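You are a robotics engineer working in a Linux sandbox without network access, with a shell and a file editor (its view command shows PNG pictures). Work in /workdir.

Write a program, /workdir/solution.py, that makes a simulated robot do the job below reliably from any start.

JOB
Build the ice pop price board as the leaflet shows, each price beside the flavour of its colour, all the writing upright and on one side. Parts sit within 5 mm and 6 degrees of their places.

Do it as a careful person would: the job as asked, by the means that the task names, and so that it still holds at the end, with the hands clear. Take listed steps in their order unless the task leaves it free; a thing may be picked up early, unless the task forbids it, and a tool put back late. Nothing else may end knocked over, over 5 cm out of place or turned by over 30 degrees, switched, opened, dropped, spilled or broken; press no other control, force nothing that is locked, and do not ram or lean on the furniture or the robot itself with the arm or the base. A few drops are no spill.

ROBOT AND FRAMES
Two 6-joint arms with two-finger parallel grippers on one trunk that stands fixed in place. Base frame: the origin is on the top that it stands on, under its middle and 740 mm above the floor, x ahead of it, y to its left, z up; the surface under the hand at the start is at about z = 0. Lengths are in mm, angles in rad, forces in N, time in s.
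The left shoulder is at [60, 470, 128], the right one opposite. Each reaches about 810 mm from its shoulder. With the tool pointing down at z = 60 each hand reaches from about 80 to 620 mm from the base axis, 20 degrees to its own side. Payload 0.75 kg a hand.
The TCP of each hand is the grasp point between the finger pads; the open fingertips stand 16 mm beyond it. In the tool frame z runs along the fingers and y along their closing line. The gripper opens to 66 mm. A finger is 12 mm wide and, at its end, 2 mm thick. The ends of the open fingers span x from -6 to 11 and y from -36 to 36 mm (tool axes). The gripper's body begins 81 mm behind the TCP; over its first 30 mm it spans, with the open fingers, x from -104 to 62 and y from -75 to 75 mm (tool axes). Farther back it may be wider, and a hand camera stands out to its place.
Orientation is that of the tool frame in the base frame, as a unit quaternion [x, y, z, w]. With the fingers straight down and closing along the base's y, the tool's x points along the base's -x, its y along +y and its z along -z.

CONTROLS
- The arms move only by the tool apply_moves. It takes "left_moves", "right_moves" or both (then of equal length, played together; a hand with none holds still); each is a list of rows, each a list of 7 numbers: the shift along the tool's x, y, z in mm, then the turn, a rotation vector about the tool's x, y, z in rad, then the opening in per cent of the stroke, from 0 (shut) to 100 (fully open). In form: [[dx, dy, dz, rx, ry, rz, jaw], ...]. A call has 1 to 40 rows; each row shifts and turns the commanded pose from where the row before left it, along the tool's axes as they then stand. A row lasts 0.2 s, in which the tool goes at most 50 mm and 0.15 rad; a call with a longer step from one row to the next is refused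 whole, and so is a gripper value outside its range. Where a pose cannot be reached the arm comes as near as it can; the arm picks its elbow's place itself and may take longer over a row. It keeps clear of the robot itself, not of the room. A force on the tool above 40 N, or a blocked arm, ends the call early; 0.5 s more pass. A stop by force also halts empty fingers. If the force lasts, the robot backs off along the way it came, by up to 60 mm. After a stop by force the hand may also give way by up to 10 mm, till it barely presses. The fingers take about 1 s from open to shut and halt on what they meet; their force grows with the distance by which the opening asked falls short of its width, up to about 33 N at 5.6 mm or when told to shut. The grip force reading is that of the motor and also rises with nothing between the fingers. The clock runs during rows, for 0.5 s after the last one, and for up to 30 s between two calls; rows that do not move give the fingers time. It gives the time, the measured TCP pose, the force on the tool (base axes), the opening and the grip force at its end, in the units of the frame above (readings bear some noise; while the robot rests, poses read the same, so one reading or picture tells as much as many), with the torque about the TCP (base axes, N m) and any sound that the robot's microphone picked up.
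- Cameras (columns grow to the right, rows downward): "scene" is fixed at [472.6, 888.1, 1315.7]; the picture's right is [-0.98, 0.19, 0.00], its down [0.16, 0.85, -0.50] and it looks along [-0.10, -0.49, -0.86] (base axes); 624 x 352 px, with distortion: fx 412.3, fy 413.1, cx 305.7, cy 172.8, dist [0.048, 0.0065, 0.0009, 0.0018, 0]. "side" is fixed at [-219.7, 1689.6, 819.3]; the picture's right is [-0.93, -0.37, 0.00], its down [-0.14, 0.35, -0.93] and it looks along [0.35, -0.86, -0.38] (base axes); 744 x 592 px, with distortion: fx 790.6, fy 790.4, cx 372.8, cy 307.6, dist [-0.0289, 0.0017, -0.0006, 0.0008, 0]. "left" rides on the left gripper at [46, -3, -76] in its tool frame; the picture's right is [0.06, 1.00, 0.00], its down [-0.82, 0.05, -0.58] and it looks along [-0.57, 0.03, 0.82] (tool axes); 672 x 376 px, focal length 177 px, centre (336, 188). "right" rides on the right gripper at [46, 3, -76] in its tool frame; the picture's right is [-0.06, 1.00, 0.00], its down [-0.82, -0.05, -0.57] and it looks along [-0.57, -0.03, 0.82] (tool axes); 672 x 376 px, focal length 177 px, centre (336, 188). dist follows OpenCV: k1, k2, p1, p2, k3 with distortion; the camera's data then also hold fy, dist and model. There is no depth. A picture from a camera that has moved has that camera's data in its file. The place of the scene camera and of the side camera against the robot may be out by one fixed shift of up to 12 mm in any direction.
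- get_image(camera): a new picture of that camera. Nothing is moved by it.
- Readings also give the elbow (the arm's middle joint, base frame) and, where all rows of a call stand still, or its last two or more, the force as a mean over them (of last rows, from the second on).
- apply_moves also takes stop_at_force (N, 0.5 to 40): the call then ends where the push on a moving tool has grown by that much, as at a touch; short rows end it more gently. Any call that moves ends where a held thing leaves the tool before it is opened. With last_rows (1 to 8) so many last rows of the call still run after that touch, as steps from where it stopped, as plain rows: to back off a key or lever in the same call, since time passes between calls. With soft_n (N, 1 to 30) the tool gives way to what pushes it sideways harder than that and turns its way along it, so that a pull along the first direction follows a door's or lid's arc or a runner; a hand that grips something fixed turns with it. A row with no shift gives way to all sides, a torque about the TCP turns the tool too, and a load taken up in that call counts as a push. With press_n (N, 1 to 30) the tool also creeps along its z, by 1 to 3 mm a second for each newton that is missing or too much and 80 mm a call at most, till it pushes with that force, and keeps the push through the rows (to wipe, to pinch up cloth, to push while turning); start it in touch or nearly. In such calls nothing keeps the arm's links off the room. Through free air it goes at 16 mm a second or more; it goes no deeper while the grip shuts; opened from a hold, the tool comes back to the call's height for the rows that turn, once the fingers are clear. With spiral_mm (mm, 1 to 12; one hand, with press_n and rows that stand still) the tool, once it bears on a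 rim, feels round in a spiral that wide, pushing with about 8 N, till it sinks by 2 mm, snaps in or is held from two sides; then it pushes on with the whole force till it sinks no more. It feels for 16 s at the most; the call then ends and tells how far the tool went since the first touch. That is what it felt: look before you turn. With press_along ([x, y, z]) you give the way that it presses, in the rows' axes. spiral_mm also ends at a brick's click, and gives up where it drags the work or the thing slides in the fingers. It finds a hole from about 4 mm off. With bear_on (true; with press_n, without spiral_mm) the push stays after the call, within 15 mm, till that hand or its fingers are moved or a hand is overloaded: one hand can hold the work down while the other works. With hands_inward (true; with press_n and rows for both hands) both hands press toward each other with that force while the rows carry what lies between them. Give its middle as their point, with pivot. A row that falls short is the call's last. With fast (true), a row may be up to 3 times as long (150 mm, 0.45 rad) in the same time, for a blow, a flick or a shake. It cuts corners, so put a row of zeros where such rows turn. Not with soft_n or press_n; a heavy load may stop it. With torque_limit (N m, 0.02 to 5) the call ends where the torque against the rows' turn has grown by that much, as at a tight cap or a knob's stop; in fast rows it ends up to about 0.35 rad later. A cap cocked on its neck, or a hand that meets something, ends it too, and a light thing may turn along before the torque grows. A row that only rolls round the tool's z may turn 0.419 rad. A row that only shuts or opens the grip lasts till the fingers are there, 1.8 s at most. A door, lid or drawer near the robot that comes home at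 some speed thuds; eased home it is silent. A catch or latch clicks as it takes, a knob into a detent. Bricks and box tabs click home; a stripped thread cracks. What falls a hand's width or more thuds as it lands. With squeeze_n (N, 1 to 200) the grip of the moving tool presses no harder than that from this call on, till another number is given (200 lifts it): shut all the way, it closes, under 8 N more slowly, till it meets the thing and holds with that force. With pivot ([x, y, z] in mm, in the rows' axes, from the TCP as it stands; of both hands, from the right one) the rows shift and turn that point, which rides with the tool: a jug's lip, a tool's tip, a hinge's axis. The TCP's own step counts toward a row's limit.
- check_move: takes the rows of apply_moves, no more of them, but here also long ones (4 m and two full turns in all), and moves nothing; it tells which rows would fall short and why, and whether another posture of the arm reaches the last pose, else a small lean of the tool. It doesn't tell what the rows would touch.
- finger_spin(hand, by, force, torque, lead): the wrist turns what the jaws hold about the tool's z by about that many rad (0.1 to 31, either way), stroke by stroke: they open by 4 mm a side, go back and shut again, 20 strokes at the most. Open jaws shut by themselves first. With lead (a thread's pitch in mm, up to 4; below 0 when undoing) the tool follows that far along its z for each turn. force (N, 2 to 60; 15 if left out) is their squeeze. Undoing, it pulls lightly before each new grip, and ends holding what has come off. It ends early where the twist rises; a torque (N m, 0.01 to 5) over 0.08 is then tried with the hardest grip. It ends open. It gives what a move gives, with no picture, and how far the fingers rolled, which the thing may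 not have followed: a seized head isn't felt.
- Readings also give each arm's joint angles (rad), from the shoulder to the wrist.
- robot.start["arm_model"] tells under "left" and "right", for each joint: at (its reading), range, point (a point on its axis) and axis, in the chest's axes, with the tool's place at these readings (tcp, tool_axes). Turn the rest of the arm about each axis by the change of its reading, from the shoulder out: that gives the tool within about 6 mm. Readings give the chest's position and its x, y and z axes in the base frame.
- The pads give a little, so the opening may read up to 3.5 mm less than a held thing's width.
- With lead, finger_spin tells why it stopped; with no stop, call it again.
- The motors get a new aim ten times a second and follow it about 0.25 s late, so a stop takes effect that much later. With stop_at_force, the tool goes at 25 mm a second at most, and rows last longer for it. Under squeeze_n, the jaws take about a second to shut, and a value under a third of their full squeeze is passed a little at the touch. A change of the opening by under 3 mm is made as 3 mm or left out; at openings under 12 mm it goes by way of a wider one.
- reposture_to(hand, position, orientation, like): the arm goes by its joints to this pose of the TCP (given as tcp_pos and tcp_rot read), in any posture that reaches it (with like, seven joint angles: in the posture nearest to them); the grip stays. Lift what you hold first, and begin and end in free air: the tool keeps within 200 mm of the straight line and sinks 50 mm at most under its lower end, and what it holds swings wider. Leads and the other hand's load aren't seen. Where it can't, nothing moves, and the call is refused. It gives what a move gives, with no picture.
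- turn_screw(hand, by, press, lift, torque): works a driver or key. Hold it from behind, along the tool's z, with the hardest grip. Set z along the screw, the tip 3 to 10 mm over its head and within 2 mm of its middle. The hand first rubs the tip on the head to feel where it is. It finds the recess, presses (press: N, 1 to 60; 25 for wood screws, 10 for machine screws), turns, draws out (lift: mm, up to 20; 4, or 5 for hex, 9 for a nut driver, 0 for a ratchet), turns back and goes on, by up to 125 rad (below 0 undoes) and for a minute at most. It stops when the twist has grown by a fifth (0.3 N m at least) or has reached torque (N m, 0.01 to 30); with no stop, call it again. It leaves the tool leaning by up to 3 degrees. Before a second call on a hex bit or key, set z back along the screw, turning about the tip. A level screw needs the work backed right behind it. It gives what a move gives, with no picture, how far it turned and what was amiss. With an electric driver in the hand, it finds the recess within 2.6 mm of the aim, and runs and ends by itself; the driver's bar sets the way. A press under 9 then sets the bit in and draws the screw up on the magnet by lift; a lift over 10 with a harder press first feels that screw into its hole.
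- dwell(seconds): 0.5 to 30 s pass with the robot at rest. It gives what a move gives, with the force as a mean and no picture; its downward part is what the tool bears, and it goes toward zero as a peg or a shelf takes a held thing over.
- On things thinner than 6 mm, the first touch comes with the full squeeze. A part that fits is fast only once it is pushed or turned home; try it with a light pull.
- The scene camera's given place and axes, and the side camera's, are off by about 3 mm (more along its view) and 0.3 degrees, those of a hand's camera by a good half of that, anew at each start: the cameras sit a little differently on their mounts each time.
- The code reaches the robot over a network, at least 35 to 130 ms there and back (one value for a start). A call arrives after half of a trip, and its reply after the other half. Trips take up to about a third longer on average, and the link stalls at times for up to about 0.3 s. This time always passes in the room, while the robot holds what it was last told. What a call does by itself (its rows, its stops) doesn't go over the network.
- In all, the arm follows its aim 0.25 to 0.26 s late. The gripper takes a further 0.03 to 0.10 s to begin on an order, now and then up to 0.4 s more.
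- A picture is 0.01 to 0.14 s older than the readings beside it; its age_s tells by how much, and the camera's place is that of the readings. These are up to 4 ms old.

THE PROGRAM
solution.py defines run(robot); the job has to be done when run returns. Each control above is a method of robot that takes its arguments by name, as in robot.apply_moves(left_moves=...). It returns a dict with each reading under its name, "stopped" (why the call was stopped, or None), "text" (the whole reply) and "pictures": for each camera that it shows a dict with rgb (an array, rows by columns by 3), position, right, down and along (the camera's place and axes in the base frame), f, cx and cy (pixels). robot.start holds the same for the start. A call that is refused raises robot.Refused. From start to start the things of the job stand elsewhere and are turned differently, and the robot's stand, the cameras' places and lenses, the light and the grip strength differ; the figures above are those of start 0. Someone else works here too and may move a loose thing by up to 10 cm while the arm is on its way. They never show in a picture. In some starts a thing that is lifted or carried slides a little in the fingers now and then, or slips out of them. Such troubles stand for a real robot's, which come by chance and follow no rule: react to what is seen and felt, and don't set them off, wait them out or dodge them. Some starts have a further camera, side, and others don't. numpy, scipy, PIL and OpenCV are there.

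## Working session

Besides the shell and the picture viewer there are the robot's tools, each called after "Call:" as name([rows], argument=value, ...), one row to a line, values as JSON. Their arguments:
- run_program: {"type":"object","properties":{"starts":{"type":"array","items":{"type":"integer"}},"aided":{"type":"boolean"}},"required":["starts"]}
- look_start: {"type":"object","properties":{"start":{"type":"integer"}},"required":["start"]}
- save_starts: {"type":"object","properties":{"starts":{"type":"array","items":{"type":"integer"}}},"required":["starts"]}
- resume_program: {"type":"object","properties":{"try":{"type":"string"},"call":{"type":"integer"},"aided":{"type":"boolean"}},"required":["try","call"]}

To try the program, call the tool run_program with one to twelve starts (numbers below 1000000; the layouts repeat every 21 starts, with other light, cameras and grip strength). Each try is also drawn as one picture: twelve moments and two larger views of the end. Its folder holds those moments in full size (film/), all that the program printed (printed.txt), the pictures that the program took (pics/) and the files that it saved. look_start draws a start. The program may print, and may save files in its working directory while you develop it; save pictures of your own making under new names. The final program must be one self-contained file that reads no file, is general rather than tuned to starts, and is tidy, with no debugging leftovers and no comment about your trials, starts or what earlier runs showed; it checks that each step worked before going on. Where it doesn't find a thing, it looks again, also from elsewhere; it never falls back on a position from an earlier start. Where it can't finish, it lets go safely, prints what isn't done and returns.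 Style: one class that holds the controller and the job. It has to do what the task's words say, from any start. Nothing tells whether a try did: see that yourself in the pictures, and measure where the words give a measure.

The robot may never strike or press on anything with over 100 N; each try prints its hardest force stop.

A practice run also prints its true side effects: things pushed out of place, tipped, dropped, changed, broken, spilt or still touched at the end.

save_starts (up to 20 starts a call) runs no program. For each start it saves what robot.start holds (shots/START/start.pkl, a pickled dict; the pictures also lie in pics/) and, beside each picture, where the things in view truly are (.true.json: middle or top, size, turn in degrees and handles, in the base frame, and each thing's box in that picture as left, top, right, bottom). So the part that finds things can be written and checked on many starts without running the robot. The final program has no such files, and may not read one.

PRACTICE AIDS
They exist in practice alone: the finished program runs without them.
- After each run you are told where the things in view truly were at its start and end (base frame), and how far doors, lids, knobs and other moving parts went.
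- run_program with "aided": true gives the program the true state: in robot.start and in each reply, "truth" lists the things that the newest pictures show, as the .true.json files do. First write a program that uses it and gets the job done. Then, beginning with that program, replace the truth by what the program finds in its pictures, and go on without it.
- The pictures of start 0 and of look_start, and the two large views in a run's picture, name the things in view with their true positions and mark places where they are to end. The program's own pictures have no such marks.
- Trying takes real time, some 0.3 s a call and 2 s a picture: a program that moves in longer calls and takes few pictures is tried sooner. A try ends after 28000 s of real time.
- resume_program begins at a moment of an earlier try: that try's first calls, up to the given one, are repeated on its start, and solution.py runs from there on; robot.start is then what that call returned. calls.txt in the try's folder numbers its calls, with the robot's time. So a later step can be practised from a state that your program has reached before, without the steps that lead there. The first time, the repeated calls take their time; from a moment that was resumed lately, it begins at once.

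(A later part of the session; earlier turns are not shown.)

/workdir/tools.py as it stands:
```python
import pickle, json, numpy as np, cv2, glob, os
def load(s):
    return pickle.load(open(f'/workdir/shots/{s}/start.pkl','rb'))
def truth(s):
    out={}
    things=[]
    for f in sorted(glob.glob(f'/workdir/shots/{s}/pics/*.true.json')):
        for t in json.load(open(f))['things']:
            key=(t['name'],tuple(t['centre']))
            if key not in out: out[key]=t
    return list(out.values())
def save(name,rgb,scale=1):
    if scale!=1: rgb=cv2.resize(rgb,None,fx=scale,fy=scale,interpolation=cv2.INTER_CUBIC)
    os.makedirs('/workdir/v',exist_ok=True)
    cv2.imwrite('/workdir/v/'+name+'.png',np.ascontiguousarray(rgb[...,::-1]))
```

View /workdir/v/plan.png

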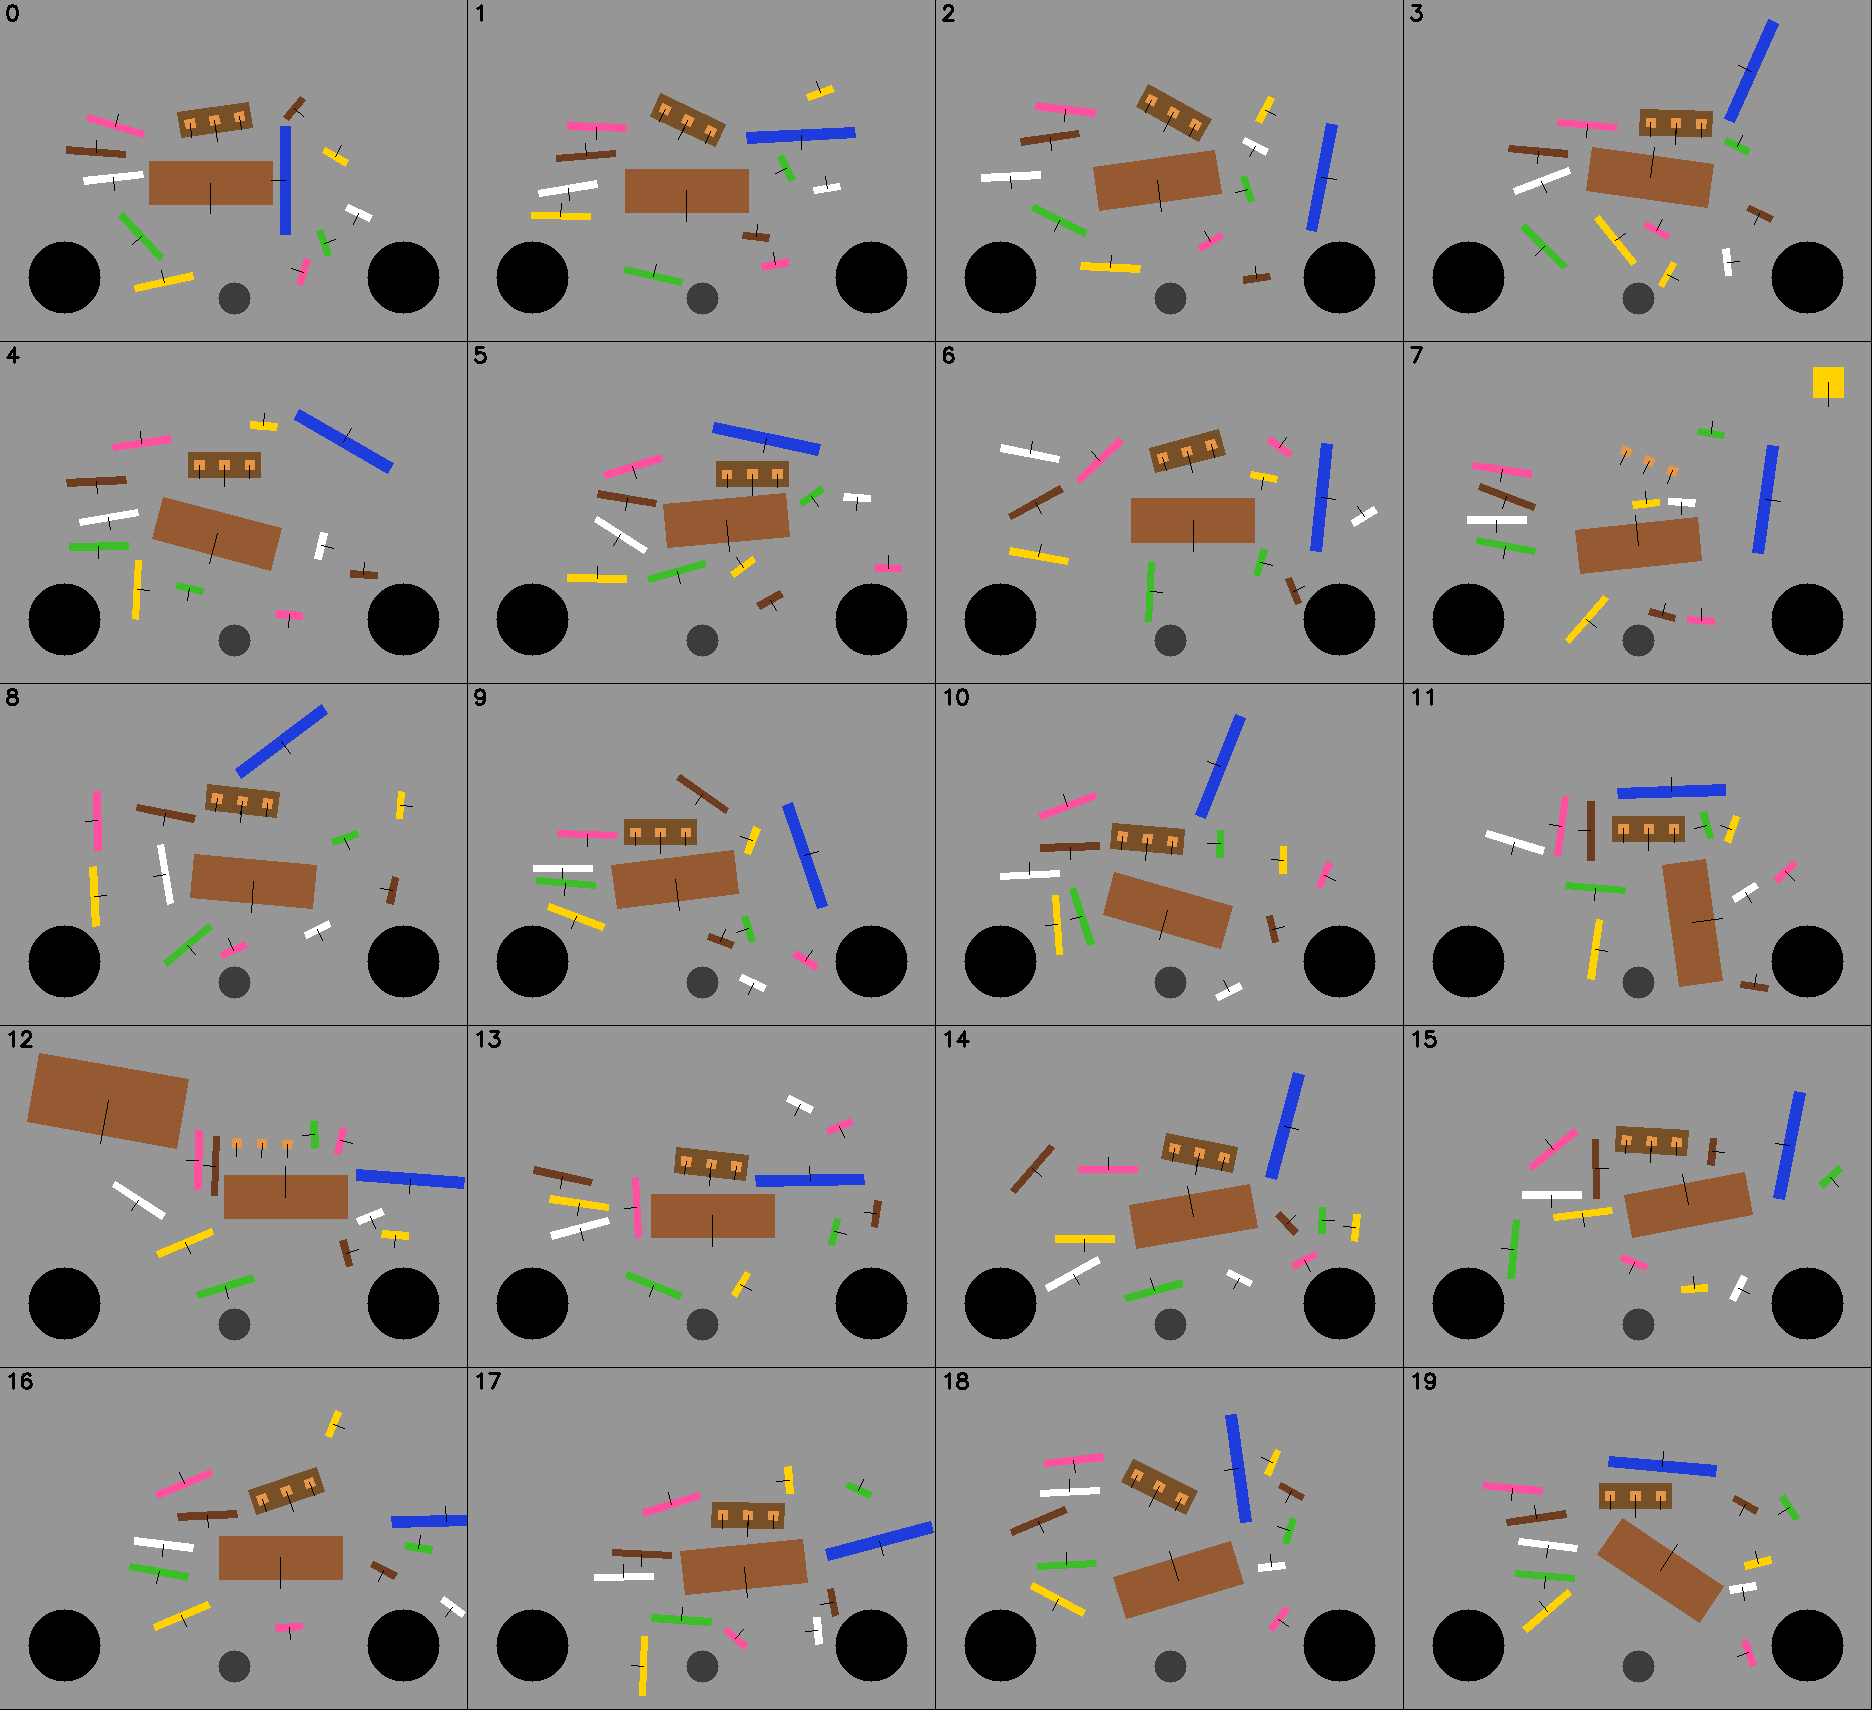

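```bash
cd /workdir; cat >> tools.py <<'E'
def project(p,X):
    X=np.atleast_2d(np.asarray(X,float))-np.asarray(p['position'])
    z=X@np.asarray(p['along']);x=X@np.asarray(p['right'])/z;y=X@np.asarray(p['down'])/z
    if 'dist' in p:
        k1,k2,p1,p2,k3=p['dist'];r2=x*x+y*y;g=1+k1*r2+k2*r2**2+k3*r2**3
        x,y=x*g+2*p1*x*y+p2*(r2+2*x*x),y*g+p1*(r2+2*y*y)+2*p2*x*y
    return np.stack([p['cx']+p['f']*x,p['cy']+p.get('fy',p['f'])*y],-1)
E
python3 -c "
from tools import *
print([t for t in truth(12) if 'leaf' in t['name']])
c=np.array([t for t in truth(12) if 'leaf' in t['name']][0]['centre']);a=np.radians([t for t in truth(12) if 'leaf' in t['name']][0]['yaw'])
u=np.array([np.cos(a),np.sin(a),0]);v=np.array([-u[1],u[0],0])
o=c-v*96-np.array([0,0,133]);up=v*135+np.array([0,0,265]);
ims=[]
for s in range(20):
  for cam in ('scene',):
    p=load(s)['pictures'][cam]
    gx,gy=np.meshgrid(np.linspace(-230,230,460),np.linspace(1.05,-.05,330))
    X=o+gx[...,None]*u+gy[...,None]*up
    uv=project(p,X.reshape(-1,3)).reshape(330,460,2).astype(np.float32)
    im=cv2.remap(p['rgb'],uv[...,0],uv[...,1],cv2.INTER_CUBIC)
    cv2.putText(im,str(s),(5,320),0,0.7,(255,255,0),2)
    ims.append(im)
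save('leaf',np.vstack([np.hstack(ims[j:j+4]) for j in range(0,20,4)]))
ims=[load(i)['pictures'][c]['rgb'] for i in (1,3,5,7,9,12) for c in ('left','right')]
save('hands',np.vstack([np.hstack(ims[j:j+3]) for j in range(0,12,3)]))
"
```

```text
[{'name': 'price board leaflet', 'centre': [622.0, 349.0, 133.0], 'size': [420.0, 193.0, 265.0], 'yaw': -100.0, 'tilt': 0, 'foot_top_z': [0.0, 265.0], 'box': [149, 190, 367, 344]}]
```

View /workdir/v/leaf.png

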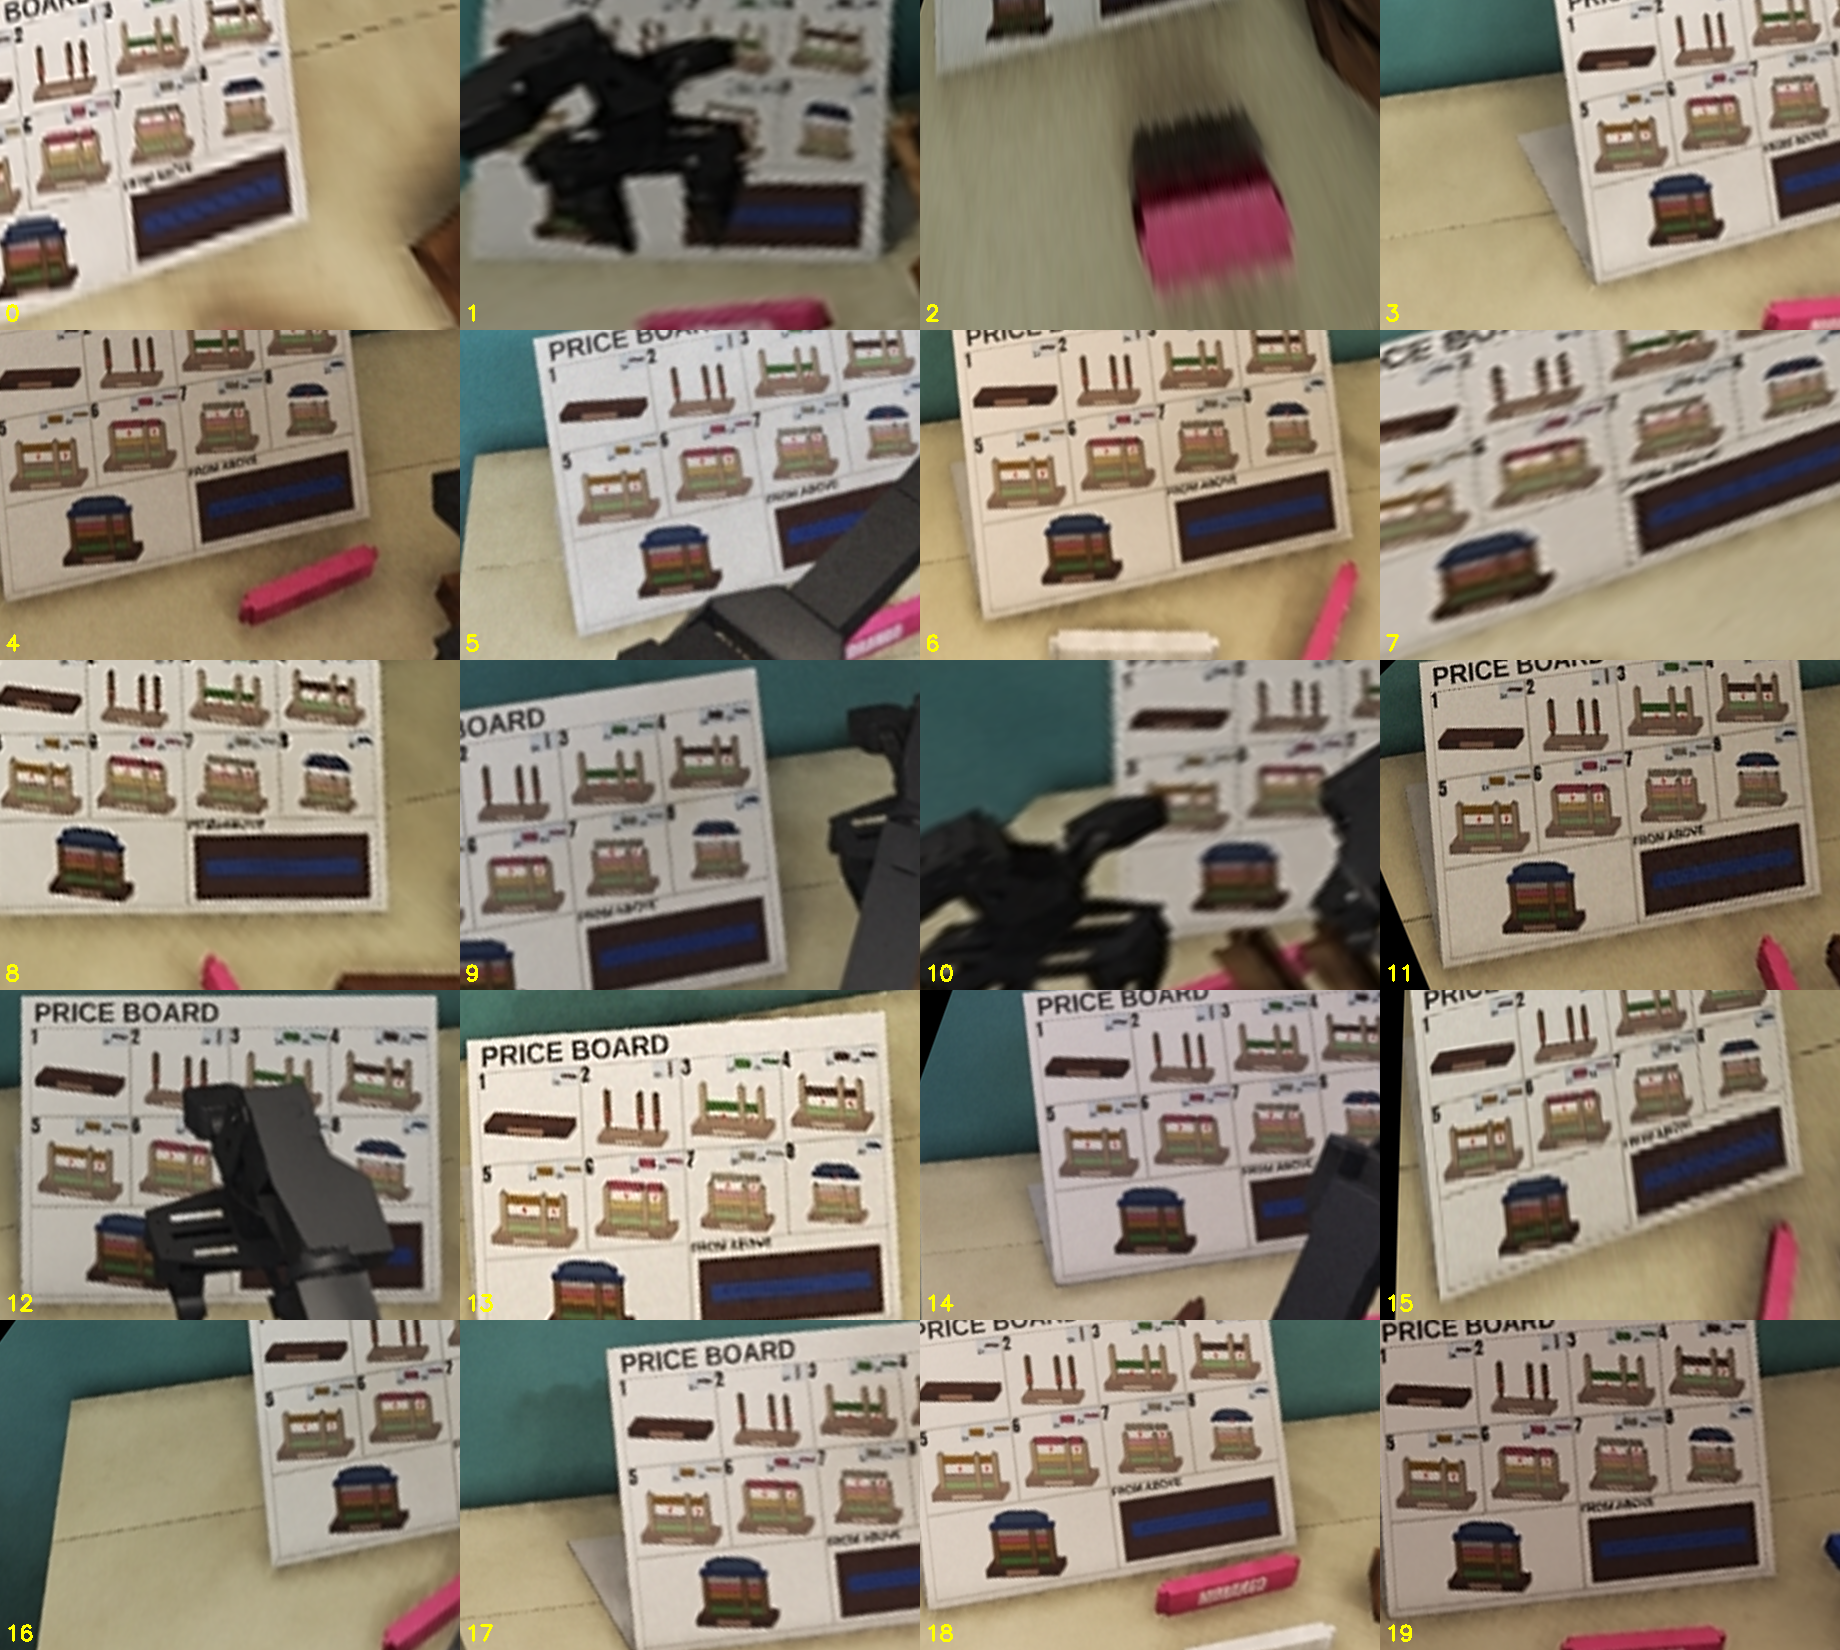

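View /workdir/v/hands.png

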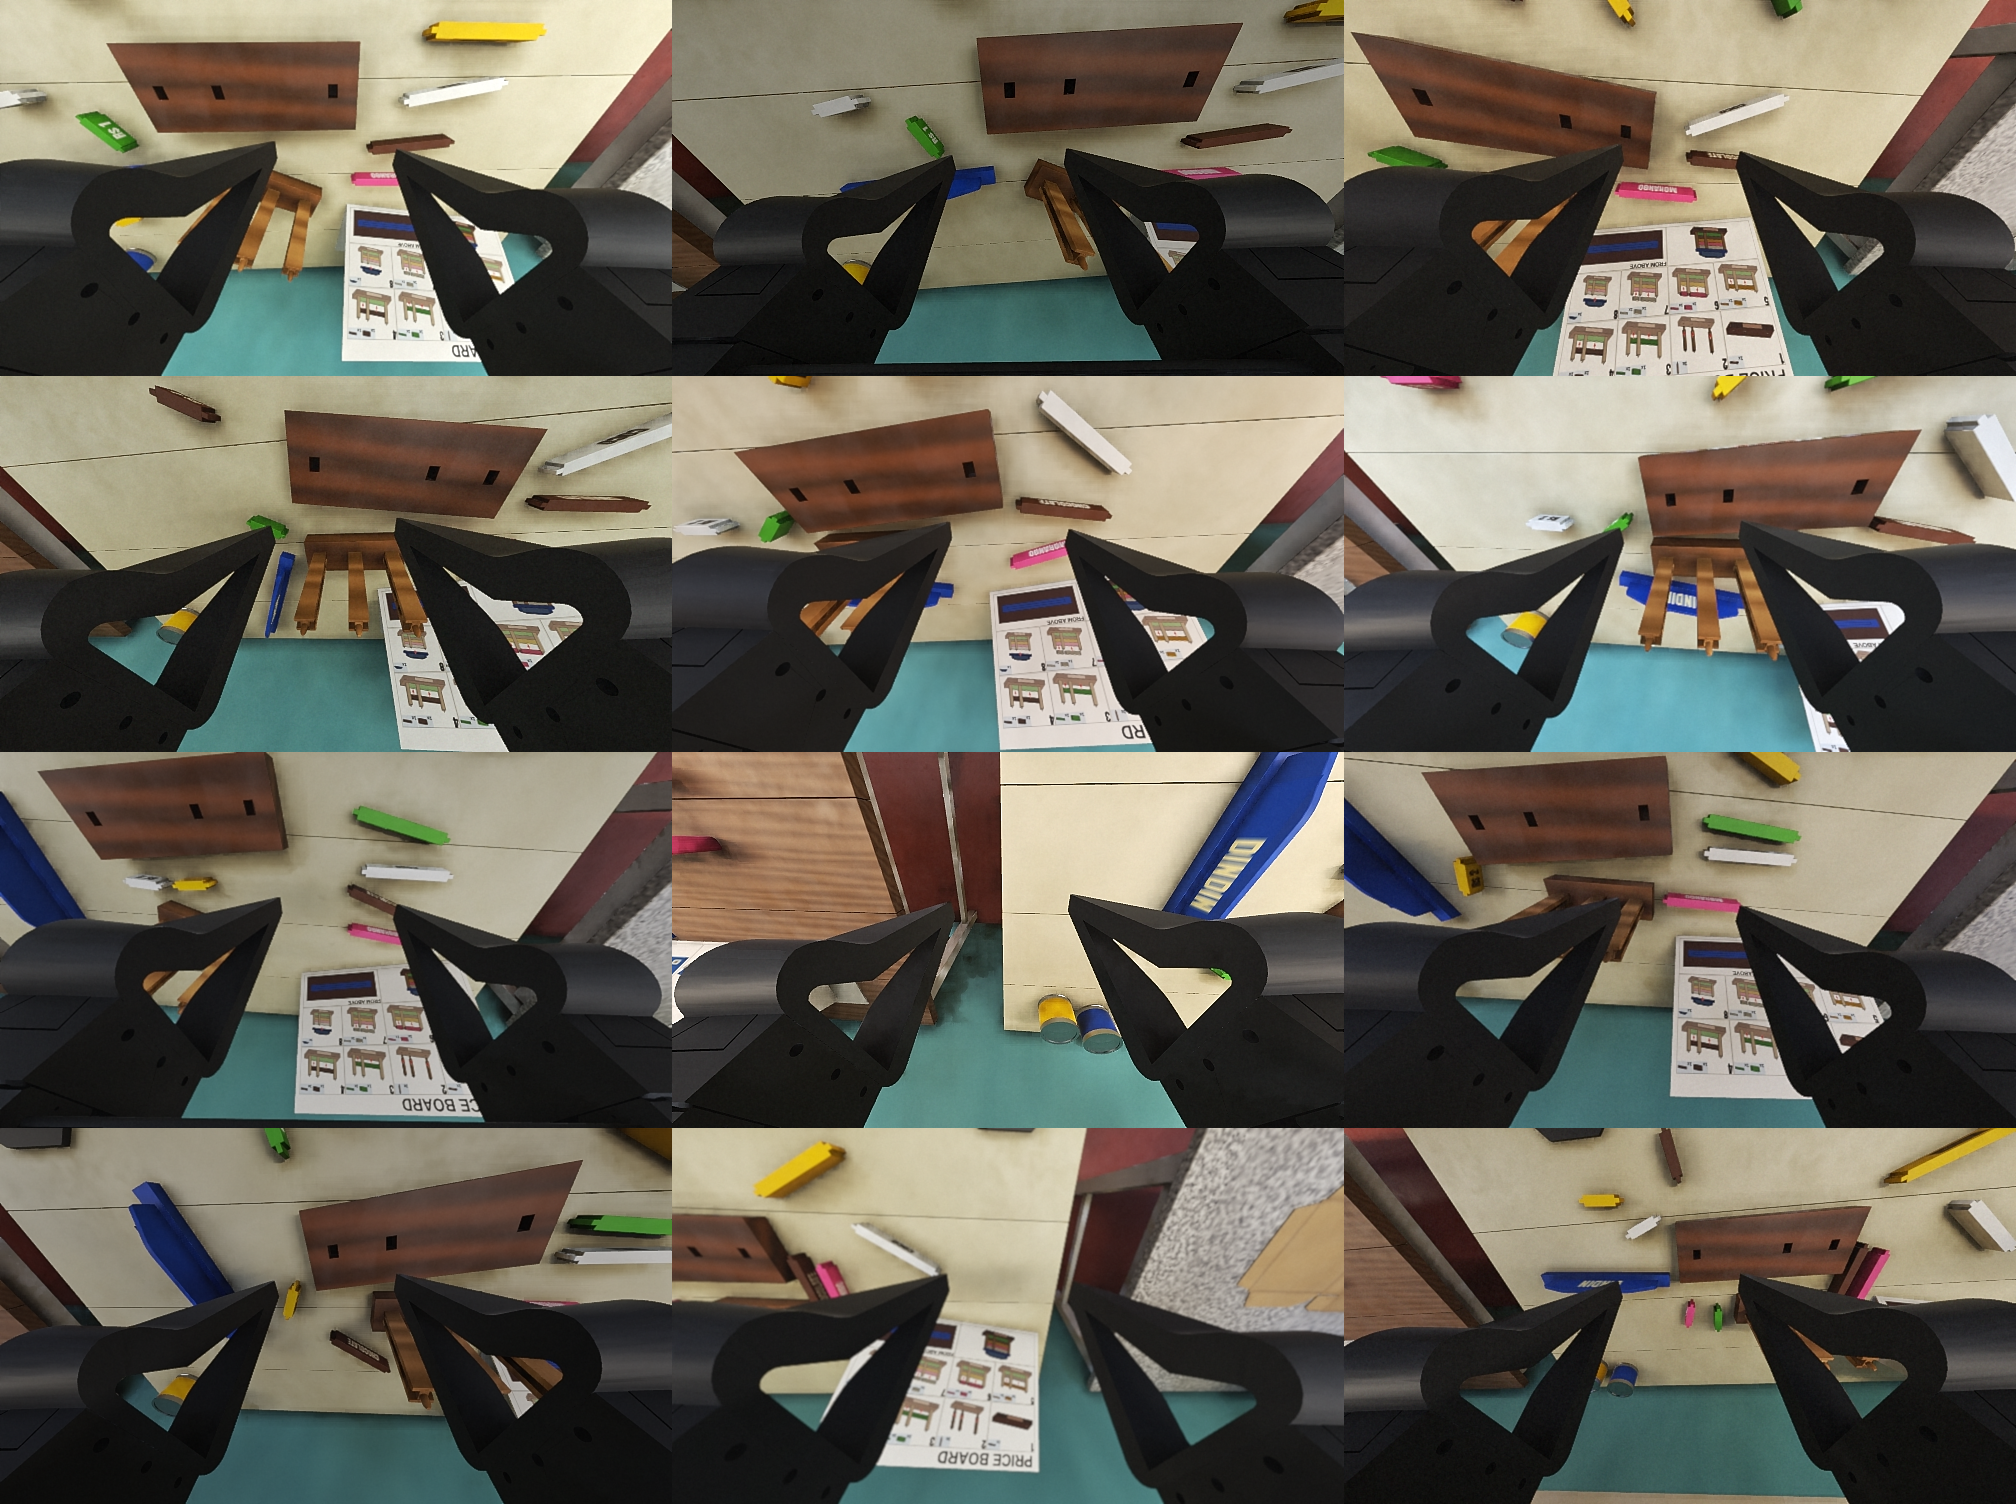

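```bash
cd /workdir; cat > lib0.py <<'E'
import numpy as np, pickle, time
from scipy.spatial.transform import Rotation as Rot
def T(R=np.eye(3),p=(0,0,0)):
    M=np.eye(4);M[:3,:3]=R;M[:3,3]=p;return M
def rv(v): return Rot.from_rotvec(v).as_matrix()
def Rz(a): return rv([0,0,a])
def Ry(a): return rv([0,a,0])
def Rx(a): return rv([a,0,0])
def inv(M): return T(M[:3,:3].T,-M[:3,:3].T@M[:3,3])
DOWN=np.diag([-1.,1,-1])
def pose(r,h): return T(Rot.from_quat(r[h+'_tcp_rot']).as_matrix(),r[h+'_tcp_pos'])
CAM={'left':T(np.array([[0.06,1,0],[-.82,.05,-.58],[-.57,.03,.82]]).T,[46,-3,-76]),'right':T(np.array([[-0.06,1,0],[-.82,-.05,-.57],[-.57,-.03,.82]]).T,[46,3,-76])}
for c in CAM.values():
    u,_,v=np.linalg.svd(c[:3,:3]);c[:3,:3]=u@v
class R0:
    def __init__(s,robot):
        s.r=robot;s.last=robot.start;s.cmd={h:pose(robot.start,h) for h in('left','right')};s.jaw={'left':100,'right':100};s.log=[]
    def rec(s,kind,r,t0):
        d={k:v for k,v in r.items() if k!='pictures'};d['cmd']={h:c.copy() for h,c in s.cmd.items()};d['kind']=kind
        d['pictures']={c:dict(p) for c,p in r['pictures'].items()} if kind.startswith('img') else {}
        s.log.append(d);s.last=r
        print(kind,'t=%.2f wall %.2f'%(r.get('time',-1),time.time()-t0),'stopped',r.get('stopped'),'pics',list(r['pictures']))
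    def rows(s,h,goal,jaw=None,step=30,turn=0.12):
        a=s.cmd[h];d=inv(a)@goal;w=Rot.from_matrix(d[:3,:3]).as_rotvec()
        n=max(1,int(np.ceil(max(np.linalg.norm(d[:3,3])/step,np.linalg.norm(w)/turn))))
        rows=[];prev=np.eye(4)
        if jaw is not None:s.jaw[h]=jaw
        for i in range(1,n+1):
            cur=T(rv(w*i/n),d[:3,3]*i/n);e=inv(prev)@cur;prev=cur
            rows.append([*map(float,e[:3,3]),*map(float,Rot.from_matrix(e[:3,:3]).as_rotvec()),s.jaw[h]])
        s.cmd[h]=goal.copy()
        return rows
    def go(s,h,goal,jaw=None,step=30,turn=0.12,hold=0,**kw):
        rows=s.rows(h,goal,jaw,step,turn)+[[0]*6+[s.jaw[h]]]*hold
        for i in range(0,len(rows),40):
            t0=time.time();r=s.r.apply_moves(**{h+'_moves':rows[i:i+40]},**kw);s.rec('move '+h,r,t0)
        e=pose(r,h);print('   err',np.round(e[:3,3]-goal[:3,3],1),np.round(np.degrees(Rot.from_matrix(e[:3,:3]@goal[:3,:3].T).as_rotvec()),2),'F',r[h+'_contact_force'],'gap',r[h+'_finger_gap'])
        return r
    def img(s,c,tag=''):
        t0=time.time();r=s.r.get_image(camera=c);s.rec('img '+c+' '+tag,r,t0);return r
    def save(s): pickle.dump(s.log,open('log.pkl','wb'))
def cam_look(h,eye,at,down):
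    z=np.array(at,float)-eye;z/=np.linalg.norm(z);x=np.cross(down,z);x/=np.linalg.norm(x);y=np.cross(z,x)
    return T(np.array([x,y,z]).T,eye)@inv(CAM[h])
E
cat > e1.py <<'E'
def run(robot):
    s=R0(robot)
    print(robot.start.keys())
    P=lambda x,y,z,yaw=0,tilt=0:T(Rz(np.radians(yaw))@DOWN@Ry(np.radians(tilt)),[x,y,z])
    r=s.go('right',P(300,-300,300));print(r['text']);print(r.keys())
    for i in range(2): s.go('right',s.cmd['right'])
    r=s.img('right');print(r['text']);print(r.keys())
    print(robot.check_move(right_moves=[[-500,0,0,0,0,0,100]]))
    s.go('left',P(340,330,250,0,-25));s.img('left','leaflet')
    s.go('left',P(400,330,230,0,-45));s.img('left','leaflet')
    s.go('left',P(430,200,280,-40,-20));s.img('left','post')
    s.go('left',P(470,135,245,-40,-20));s.img('left','post')
    s.go('left',P(485,125,240,-82,-30));s.img('left','post')
    s.go('left',P(485,165,230,-82,-30));s.img('left','post')
    s.go('left',P(440,165,230,0,-30));s.img('left','post')
    s.go('left',P(440,125,200,0,-30));s.img('left','post')
    s.go('left',P(340,185,200,0,0));s.img('left','hole')
    s.go('left',P(365,189,80,0,0));s.img('left','hole')
    s.go('left',P(330,189,65,0,0));s.img('left','hole')
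    s.go('left',P(360,270,70,0,0));s.img('left','slat')
    s.go('left',P(310,330,70,0,-20));s.img('left','slat')
    s.go('left',P(300,330,250,0,0))
    s.go('right',P(328,-200,130,90,-20));s.img('right','head')
    s.go('right',P(328,-230,130,90,-40));s.img('right','head')
    s.go('right',P(370,-143,130,0,0));s.img('right','head')
    s.go('right',P(395,-281,100,0,0));s.img('right','tile')
    s.img('scene');s.img('side')
    s.save()
E
cat lib0.py e1.py > solution.py
```

```text
(no output)
```

Call:
run_program(starts=[0], aided=true)

```text
start 0: the program ran to its end; ended at 39 s after 42 calls; force stops 0; side effects: none; picture: runs/002_start0/film.png
truly, at the start (base frame, mm): price board foot middle [321.0, 64.0, 20.0], turned -90.0 degrees; grooved post middle [486.0, 122.0, 110.0], turned -82.0 degrees; grooved post middle [496.0, 53.0, 110.0], turned -82.0 degrees; grooved post middle [506.0, -16.0, 110.0], turned -82.0 degrees; coconut slat middle [336.0, 335.0, 16.0], turned -84.0 degrees; white price tile middle [238.0, -347.0, 16.0], turned -115.0 degrees; strawberry slat middle [480.0, 329.0, 16.0], turned 74.0 degrees; pink price tile middle [74.0, -193.0, 16.0], turned 162.0 degrees; mango slat middle [46.0, 194.0, 16.0], turned 102.0 degrees; yellow price tile middle [395.0, -281.0, 16.0], turned 60.0 degrees; chocolate slat middle [407.0, 383.0, 16.0], turned 86.0 degrees; brown price tile middle [529.0, -168.0, 16.0], turned -41.0 degrees; lime slat middle [173.0, 257.0, 16.0], turned -137.0 degrees; green price tile middle [154.0, -251.0, 16.0], turned 20.0 degrees; headboard middle [328.0, -143.0, 39.0], turned 180.0 degrees; post block middle [496.0, 53.0, 19.0], turned -82.0 degrees
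truly, at the end (base frame, mm): price board foot middle [321.0, 64.0, 20.0], turned -90.0 degrees; grooved post middle [486.0, 122.0, 110.0], turned -82.0 degrees; grooved post middle [496.0, 53.0, 110.0], turned -82.0 degrees; grooved post middle [506.0, -16.0, 110.0], turned -82.0 degrees; coconut slat middle [336.0, 335.0, 16.0], turned -84.0 degrees; white price tile middle [238.0, -347.0, 16.0], turned -115.0 degrees; strawberry slat middle [480.0, 329.0, 16.0], turned 74.0 degrees; pink price tile middle [74.0, -193.0, 16.0], turned 162.0 degrees; mango slat middle [46.0, 194.0, 16.0], turned 102.0 degrees; yellow price tile middle [395.0, -281.0, 16.0], turned 60.0 degrees; chocolate slat middle [407.0, 383.0, 16.0], turned 86.0 degrees; brown price tile middle [529.0, -168.0, 16.0], turned -41.0 degrees; lime slat middle [173.0, 257.0, 16.0], turned -137.0 degrees; green price tile middle [154.0, -251.0, 16.0], turned 20.0 degrees; headboard middle [328.0, -143.0, 39.0], turned 180.0 degrees; post block middle [496.0, 53.0, 19.0], turned -82.0 degrees
 0.35] F [-4.3, 2.2, -2.4] gap 66.1
img left post t=-1.00 wall 0.62 stopped None pics ['left']
move left t=14.10 wall 0.87 stopped None pics []
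   err [ 3.2  0.  -7.3] [0.36 1.07 0.28] F [4.6, -2.6, 1.1] gap 66.1
img left post t=-1.00 wall 0.55 stopped None pics ['left']
move left t=17.20 wall 2.50 stopped None pics []
   err [-2.3  3.  -0.7] [ 0.09  0.34 -0.33] F [-1.5, 2.6, -1.6] gap 66.1
img left post t=-1.00 wall 0.72 stopped None pics ['left']
move left t=18.40 wall 0.83 stopped None pics []
   err [-3.1  3.8 -0.8] [ 0.39  0.34 -0.13] F [-1.9, 2.6, -1.4] gap 66.1
img left post t=-1.00 wall 0.54 stopped None pics ['left']
move left t=20.10 wall 1.36 stopped None pics []
   err [ 1.2 -2.9 -2.5] [ 0.11 -0.11 -0.11] F [2.6, -1.9, 0.0] gap 66.1
img left hole t=-1.00 wall 0.60 stopped None pics ['left']
move left t=21.90 wall 1.31 stopped None pics []
   err [-1.1 -1.8  5.6] [-0.57 -0.46 -0.11] F [0.4, -0.1, 0.9] gap 66.1
img left hole t=-1.00 wall 0.50 stopped None pics ['left']
move left t=23.00 wall 0.84 stopped None pics []
   err [ 1.8  0.2 -2.2] [ 0.23  0.34 -0.34] F [2.1, -2.0, -0.7] gap 66.1
img left hole t=-1.00 wall 0.70 stopped None pics ['left']
move left t=24.30 wall 1.01 stopped None pics []
   err [ 1.1 -3.4 -2.8] [-0.11  0.34  0.  ] F [3.9, -1.8, -0.2] gap 66.1
img left slat t=-1.00 wall 0.48 stopped None pics ['left']
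move left t=25.70 wall 1.06 stopped None pics []
   err [ 3.2 -1.3  1.8] [-0.42  0.55  0.39] F [2.4, -1.0, 0.1] gap 66.1
img left slat t=-1.00 wall 0.52 stopped None pics ['left']
move left t=27.90 wall 1.64 stopped None pics []
   err [-3.7  1.8 -0.6] [-0.34 -0.11  0.  ] F [-2.5, 0.8, -1.2] gap 66.1
move right t=31.30 wall 2.74 stopped None pics []
   err [-0.6  0.3  4.9] [ 0.52 -0.61 -0.27] F [0.2, 0.2, 2.0] gap 66.1
img right head t=-1.00 wall 0.81 stopped None pics ['right']
move right t=32.70 wall 0.99 stopped None pics []
   err [ 0.   1.  -1.1] [-0.05 -0.06  0.41] F [1.8, 1.0, -0.4] gap 66.1
img right head t=-1.00 wall 0.66 stopped None pics ['right']
move right t=36.40 wall 2.87 stopped None pics []
   err [-0.6 -3.5  1.2] [0.23 0.   0.11] F [-2.7, -3.5, -1.2] gap 66.1
img right head t=-1.00 wall 0.77 stopped None pics ['right']
move right t=38.20 wall 1.34 stopped None pics []
   err [ 0.9  1.6 -2.8] [ 0.23  0.46 -0.11] F [3.9, 1.2, -0.7] gap 66.1
img right tile t=-1.00 wall 0.55 stopped None pics ['right']
img scene  t=-1.00 wall 0.66 stopped None pics ['scene']
img side  t=-1.00 wall 1.11 stopped None pics ['side']
```

```bash
cd /workdir; ls runs/002_start0 runs/002_start0/pics; head -c 5000 runs/002_start0/printed.txt; head -20 runs/002_start0/calls.txt; cat >> tools.py <<'E'
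def grid(ims,n):
    ims=list(ims)
    while len(ims)%n: ims.append(np.zeros_like(ims[0]))
    return np.vstack([np.hstack(ims[j:j+n]) for j in range(0,len(ims),n)])
def label(im,t):
    im=im.copy();cv2.putText(im,str(t),(5,im.shape[0]-8),0,0.6,(255,255,0),2);return im
E
python3 -c "
from tools import *
L=pickle.load(open('runs/002_start0/log.pkl','rb'))
ims=[label(p['rgb'],i) for i,d in enumerate(L) for c,p in d['pictures'].items() if c in('left','right')]
save('a',grid(ims,3))
"
```

```text
runs/002_start0:
calls.txt
film
film.png
log.pkl
pics
printed.txt
solution.py

runs/002_start0/pics:
000_left.json
000_left.png
000_right.json
000_right.png
000_scene.json
000_scene.png
000_side.json
000_side.png
004_right.json
004_right.png
008_left.json
008_left.png
010_left.json
010_left.png
012_left.json
012_left.png
015_left.json
015_left.png
017_left.json
017_left.png
019_left.json
019_left.png
022_left.json
022_left.png
024_left.json
024_left.png
026_left.json
026_left.png
028_left.json
028_left.png
031_left.json
031_left.png
033_left.json
033_left.png
035_left.json
035_left.png
039_right.json
039_right.png
041_right.json
041_right.png
044_right.json
044_right.png
046_right.json
046_right.png
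047_scene.json
047_scene.png
048_side.json
048_side.png
dict_keys(['stopped', 'text', 'time', 'left_tcp_pos', 'left_tcp_rot', 'left_contact_force', 'left_torque', 'left_finger_gap', 'left_gripper_force', 'left_joint angles', 'left_elbow', 'right_tcp_pos', 'right_tcp_rot', 'right_contact_force', 'right_torque', 'right_finger_gap', 'right_gripper_force', 'right_joint angles', 'right_elbow', 'chest position', 'chest axes', 'truth', 'pictures', 'arm_model'])
move right t=2.00 wall 1.62 stopped None pics []
   err [0.1 0.8 2.3] [ 0.46 -0.11 -0.11] F [2.3, 1.7, 2.6] gap 66.1
time: 2.0
left_tcp_pos: [309.5, 171.5, 282.8]
left_tcp_rot: [0.003, 1.0, 0.006, -0.005]
left_contact_force: [-0.1, -1.1, 1.3]
left_torque: [0.08, 0.03, 0.01]
left_finger_gap: 66.1
left_gripper_force: 0.1
left_joint angles: [0.874, 0.134, 0.0, 1.216, 0.002, 1.806, 0.869]
left_elbow: [124.0, 394.1, 416.9]
right_tcp_pos: [300.1, -299.2, 302.3]
right_tcp_rot: [0.001, 1.0, 0.004, 0.001]
right_contact_force: [2.3, 1.7, 2.6]
right_torque: [0.01, -0.02, -0.04]
right_finger_gap: 66.1
right_gripper_force: 0.1
right_joint angles: [0.614, -0.192, 0.0, 1.532, 0.007, 1.794, 0.616]
right_elbow: [60.8, -468.9, 433.9]
right joints allow a turn about the tool's z of: [2.443, -3.665]
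chest position: [-0.1, 0.1, 127.8]
chest axes: [[1.0, 0.0, 0.0], [0.0, 1.0, 0.0], [0.0, 0.0, 1.0]]
dict_keys(['stopped', 'text', 'time', 'left_tcp_pos', 'left_tcp_rot', 'left_contact_force', 'left_torque', 'left_finger_gap', 'left_gripper_force', 'left_joint angles', 'left_elbow', 'right_tcp_pos', 'right_tcp_rot', 'right_contact_force', 'right_torque', 'right_finger_gap', 'right_gripper_force', 'right_joint angles', 'right_elbow', "right joints allow a turn about the tool's z of", 'chest position', 'chest axes', 'truth', 'pictures'])
move right t=2.80 wall 0.60 stopped None pics []
   err [-0.3  0.6  2.1] [ 0.34 -0.11 -0.11] F [2.2, 1.3, 2.1] gap 66.1
move right t=3.60 wall 0.65 stopped None pics []
   err [-0.3  0.6  2.1] [ 0.34 -0.11 -0.11] F [2.5, 2.0, 1.8] gap 66.1
img right  t=-1.00 wall 0.96 stopped None pics ['right']
taken
dict_keys(['stopped', 'text', 'taken', 'truth', 'pictures'])
{'stopped': None, 'text': 'right hand would fall short: row 1 (row 1: joint 5 at its end (1 is at the shoulder); short by 293.0 mm and 0.0 rad; no clear posture reaches the last pose from here)', 'right hand would fall short': 'row 1 (row 1: joint 5 at its end (1 is at the shoulder); short by 293.0 mm and 0.0 rad; no clear posture reaches the last pose from here)', 'truth': [{'name': 'price board foot', 'centre': [321.0, 64.0, 20.0], 'size': [340.0, 120.0, 40.0], 'yaw': -90.0, 'tilt': 0, 'foot_top_z': [0.0, 40.0]}, {'name': 'grooved post', 'centre': [486.0, 122.0, 110.0], 'size': [26.0, 24.0, 206.0], 'yaw': -82.0, 'tilt': 0, 'foot_top_z': [7.0, 213.0]}, {'name': 'grooved post', 'centre': [496.0, 53.0, 110.0], 'size': [26.0, 24.0, 206.0], 'yaw': -82.0, 'tilt': 0, 'foot_top_z': [7.0, 213.0]}, {'name': 'grooved post', 'centre': [506.0, -16.0, 110.0], 'size': [26.0, 24.0, 206.0], 'yaw': -82.0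, 'tilt': 0, 'foot_top_z': [7.0, 213.0]}, {'name': 'coconut slat', 'centre': [336.0, 335.0, 16.0], 'size': [164.0, 18.0, 32.0], 'yaw': -84.0, 'tilt': 0, 'foot_top_z': [0.0, 32.0]}, {'name': 'white price tile', 'centre': [238.0, -347.0, 16.0], 'size': [74.0, 18.0, 32.0], 'yaw': -115.0, 'tilt': 0, 'foot_top_z': [0.0, 32.0]}, {'name': 'strawberry slat', 'centre': [480.0, 329.0, 16.0], 'size': [164.0, 18.0, 32.0], 'yaw': 74.0, 'tilt': 0, 'foot_top_z': [0.0, 32.0]}, {'name': 'pink price tile', 'centre': [74.0, -193.0, 16.0], 'size': [74.0, 18.0, 32.0], 'yaw': 162.0, 'tilt': 0, 'foot_top_z': [0.0, 32.0]}, {'name': 'mango slat', 'centre': [46.0, 194.0, 16.0], 'size': [164.0, 18.0, 32.0], 'yaw': 102.0, 'tilt': 0, 'foot_top_z': [0.0, 32.0]}, {'name': 'yellow price tile', 'centre': [395.0, -281.0, 16.0], 'size': [74.0, 18.0, 32.0], 'yaw': 60.0, 'tilt': 0, 'foot_top_z': [0.0, 32.0]}, {'name': 'chocolate slat', 'centre': [407.0, 383.0, 16.0], 'size': [164.0, 18.0, 32.0], 'yaw': 86.0, 'tilt': 0, 'foot_top_z': [0.0, 32.0]}, {'name': 'brown price tile', 'centre': [529.0, -168.0, 16.0], 'size': [74.0, 18.0, 32.0], 'yaw': -41.0, 'tilt': 0, 'foot_top_z': [0.0, 32.0]}, {'name': 'lime slat', 'centre': [173.0, 257.0, 16.0], 'size': [164.0, 18.0, 32.0], 'yaw': -137.0, 'tilt': 0, 'foot_top_z': [0.0, 32.0]}, {'name': 'green price tile', 'centre': [154.0, -251.0, 16.0], 'size': [74.0, 18.0, 32.0], 'yaw': 20.0, 'tilt': 0, 'foot_top_z': [0.0, 32.0]}, {'name': 'headboard', 'centre': [328.0, -143.0, 39.0], 'size': [300.0, 30.0, 78.0], 'yaw': 180.0, 'tilt': 0, 'foot_top_z': [0.0, 78.0]}, {'name': 'post block', 'centre': [496.0, 53.0, 19.0], 'size': [200.0, 70.0, 37.0], 'yaw': -82.0, 'tilt': 0, 'foot_top_z': [0.0, 37.0]}], 'pictures': {}}
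move left t=5.70 wall 1.56 stopped None pics []
   err [-0.8 -2.4  0. ] [-0.52  0.63  0.24] F [1.7, -1.8, 1.2] gap 66.1
img left leaflet t=-1.00 wall 1.16 stopped None pics ['left']
move left t=7.00 wall 1.07 stopped None pics []
   err [-3.6 -1.4  3.3] [-1.04 -01 2.0 s apply_moves
2 2.8 s apply_moves
3 3.6 s apply_moves
4 3.7 s get_image
5 3.9 s check_move
6 5.7 s apply_moves
7 5.8 s get_image
8 7.0 s apply_moves
9 7.1 s get_image
10 9.3 s apply_moves
11 9.4 s get_image
12 10.8 s apply_moves
13 11.0 s get_image
14 13.0 s apply_moves
15 13.1 s get_image
16 14.1 s apply_moves
17 14.2 s get_image
18 17.2 s apply_moves
19 17.4 s get_image
20 18.4 s apply_moves
```

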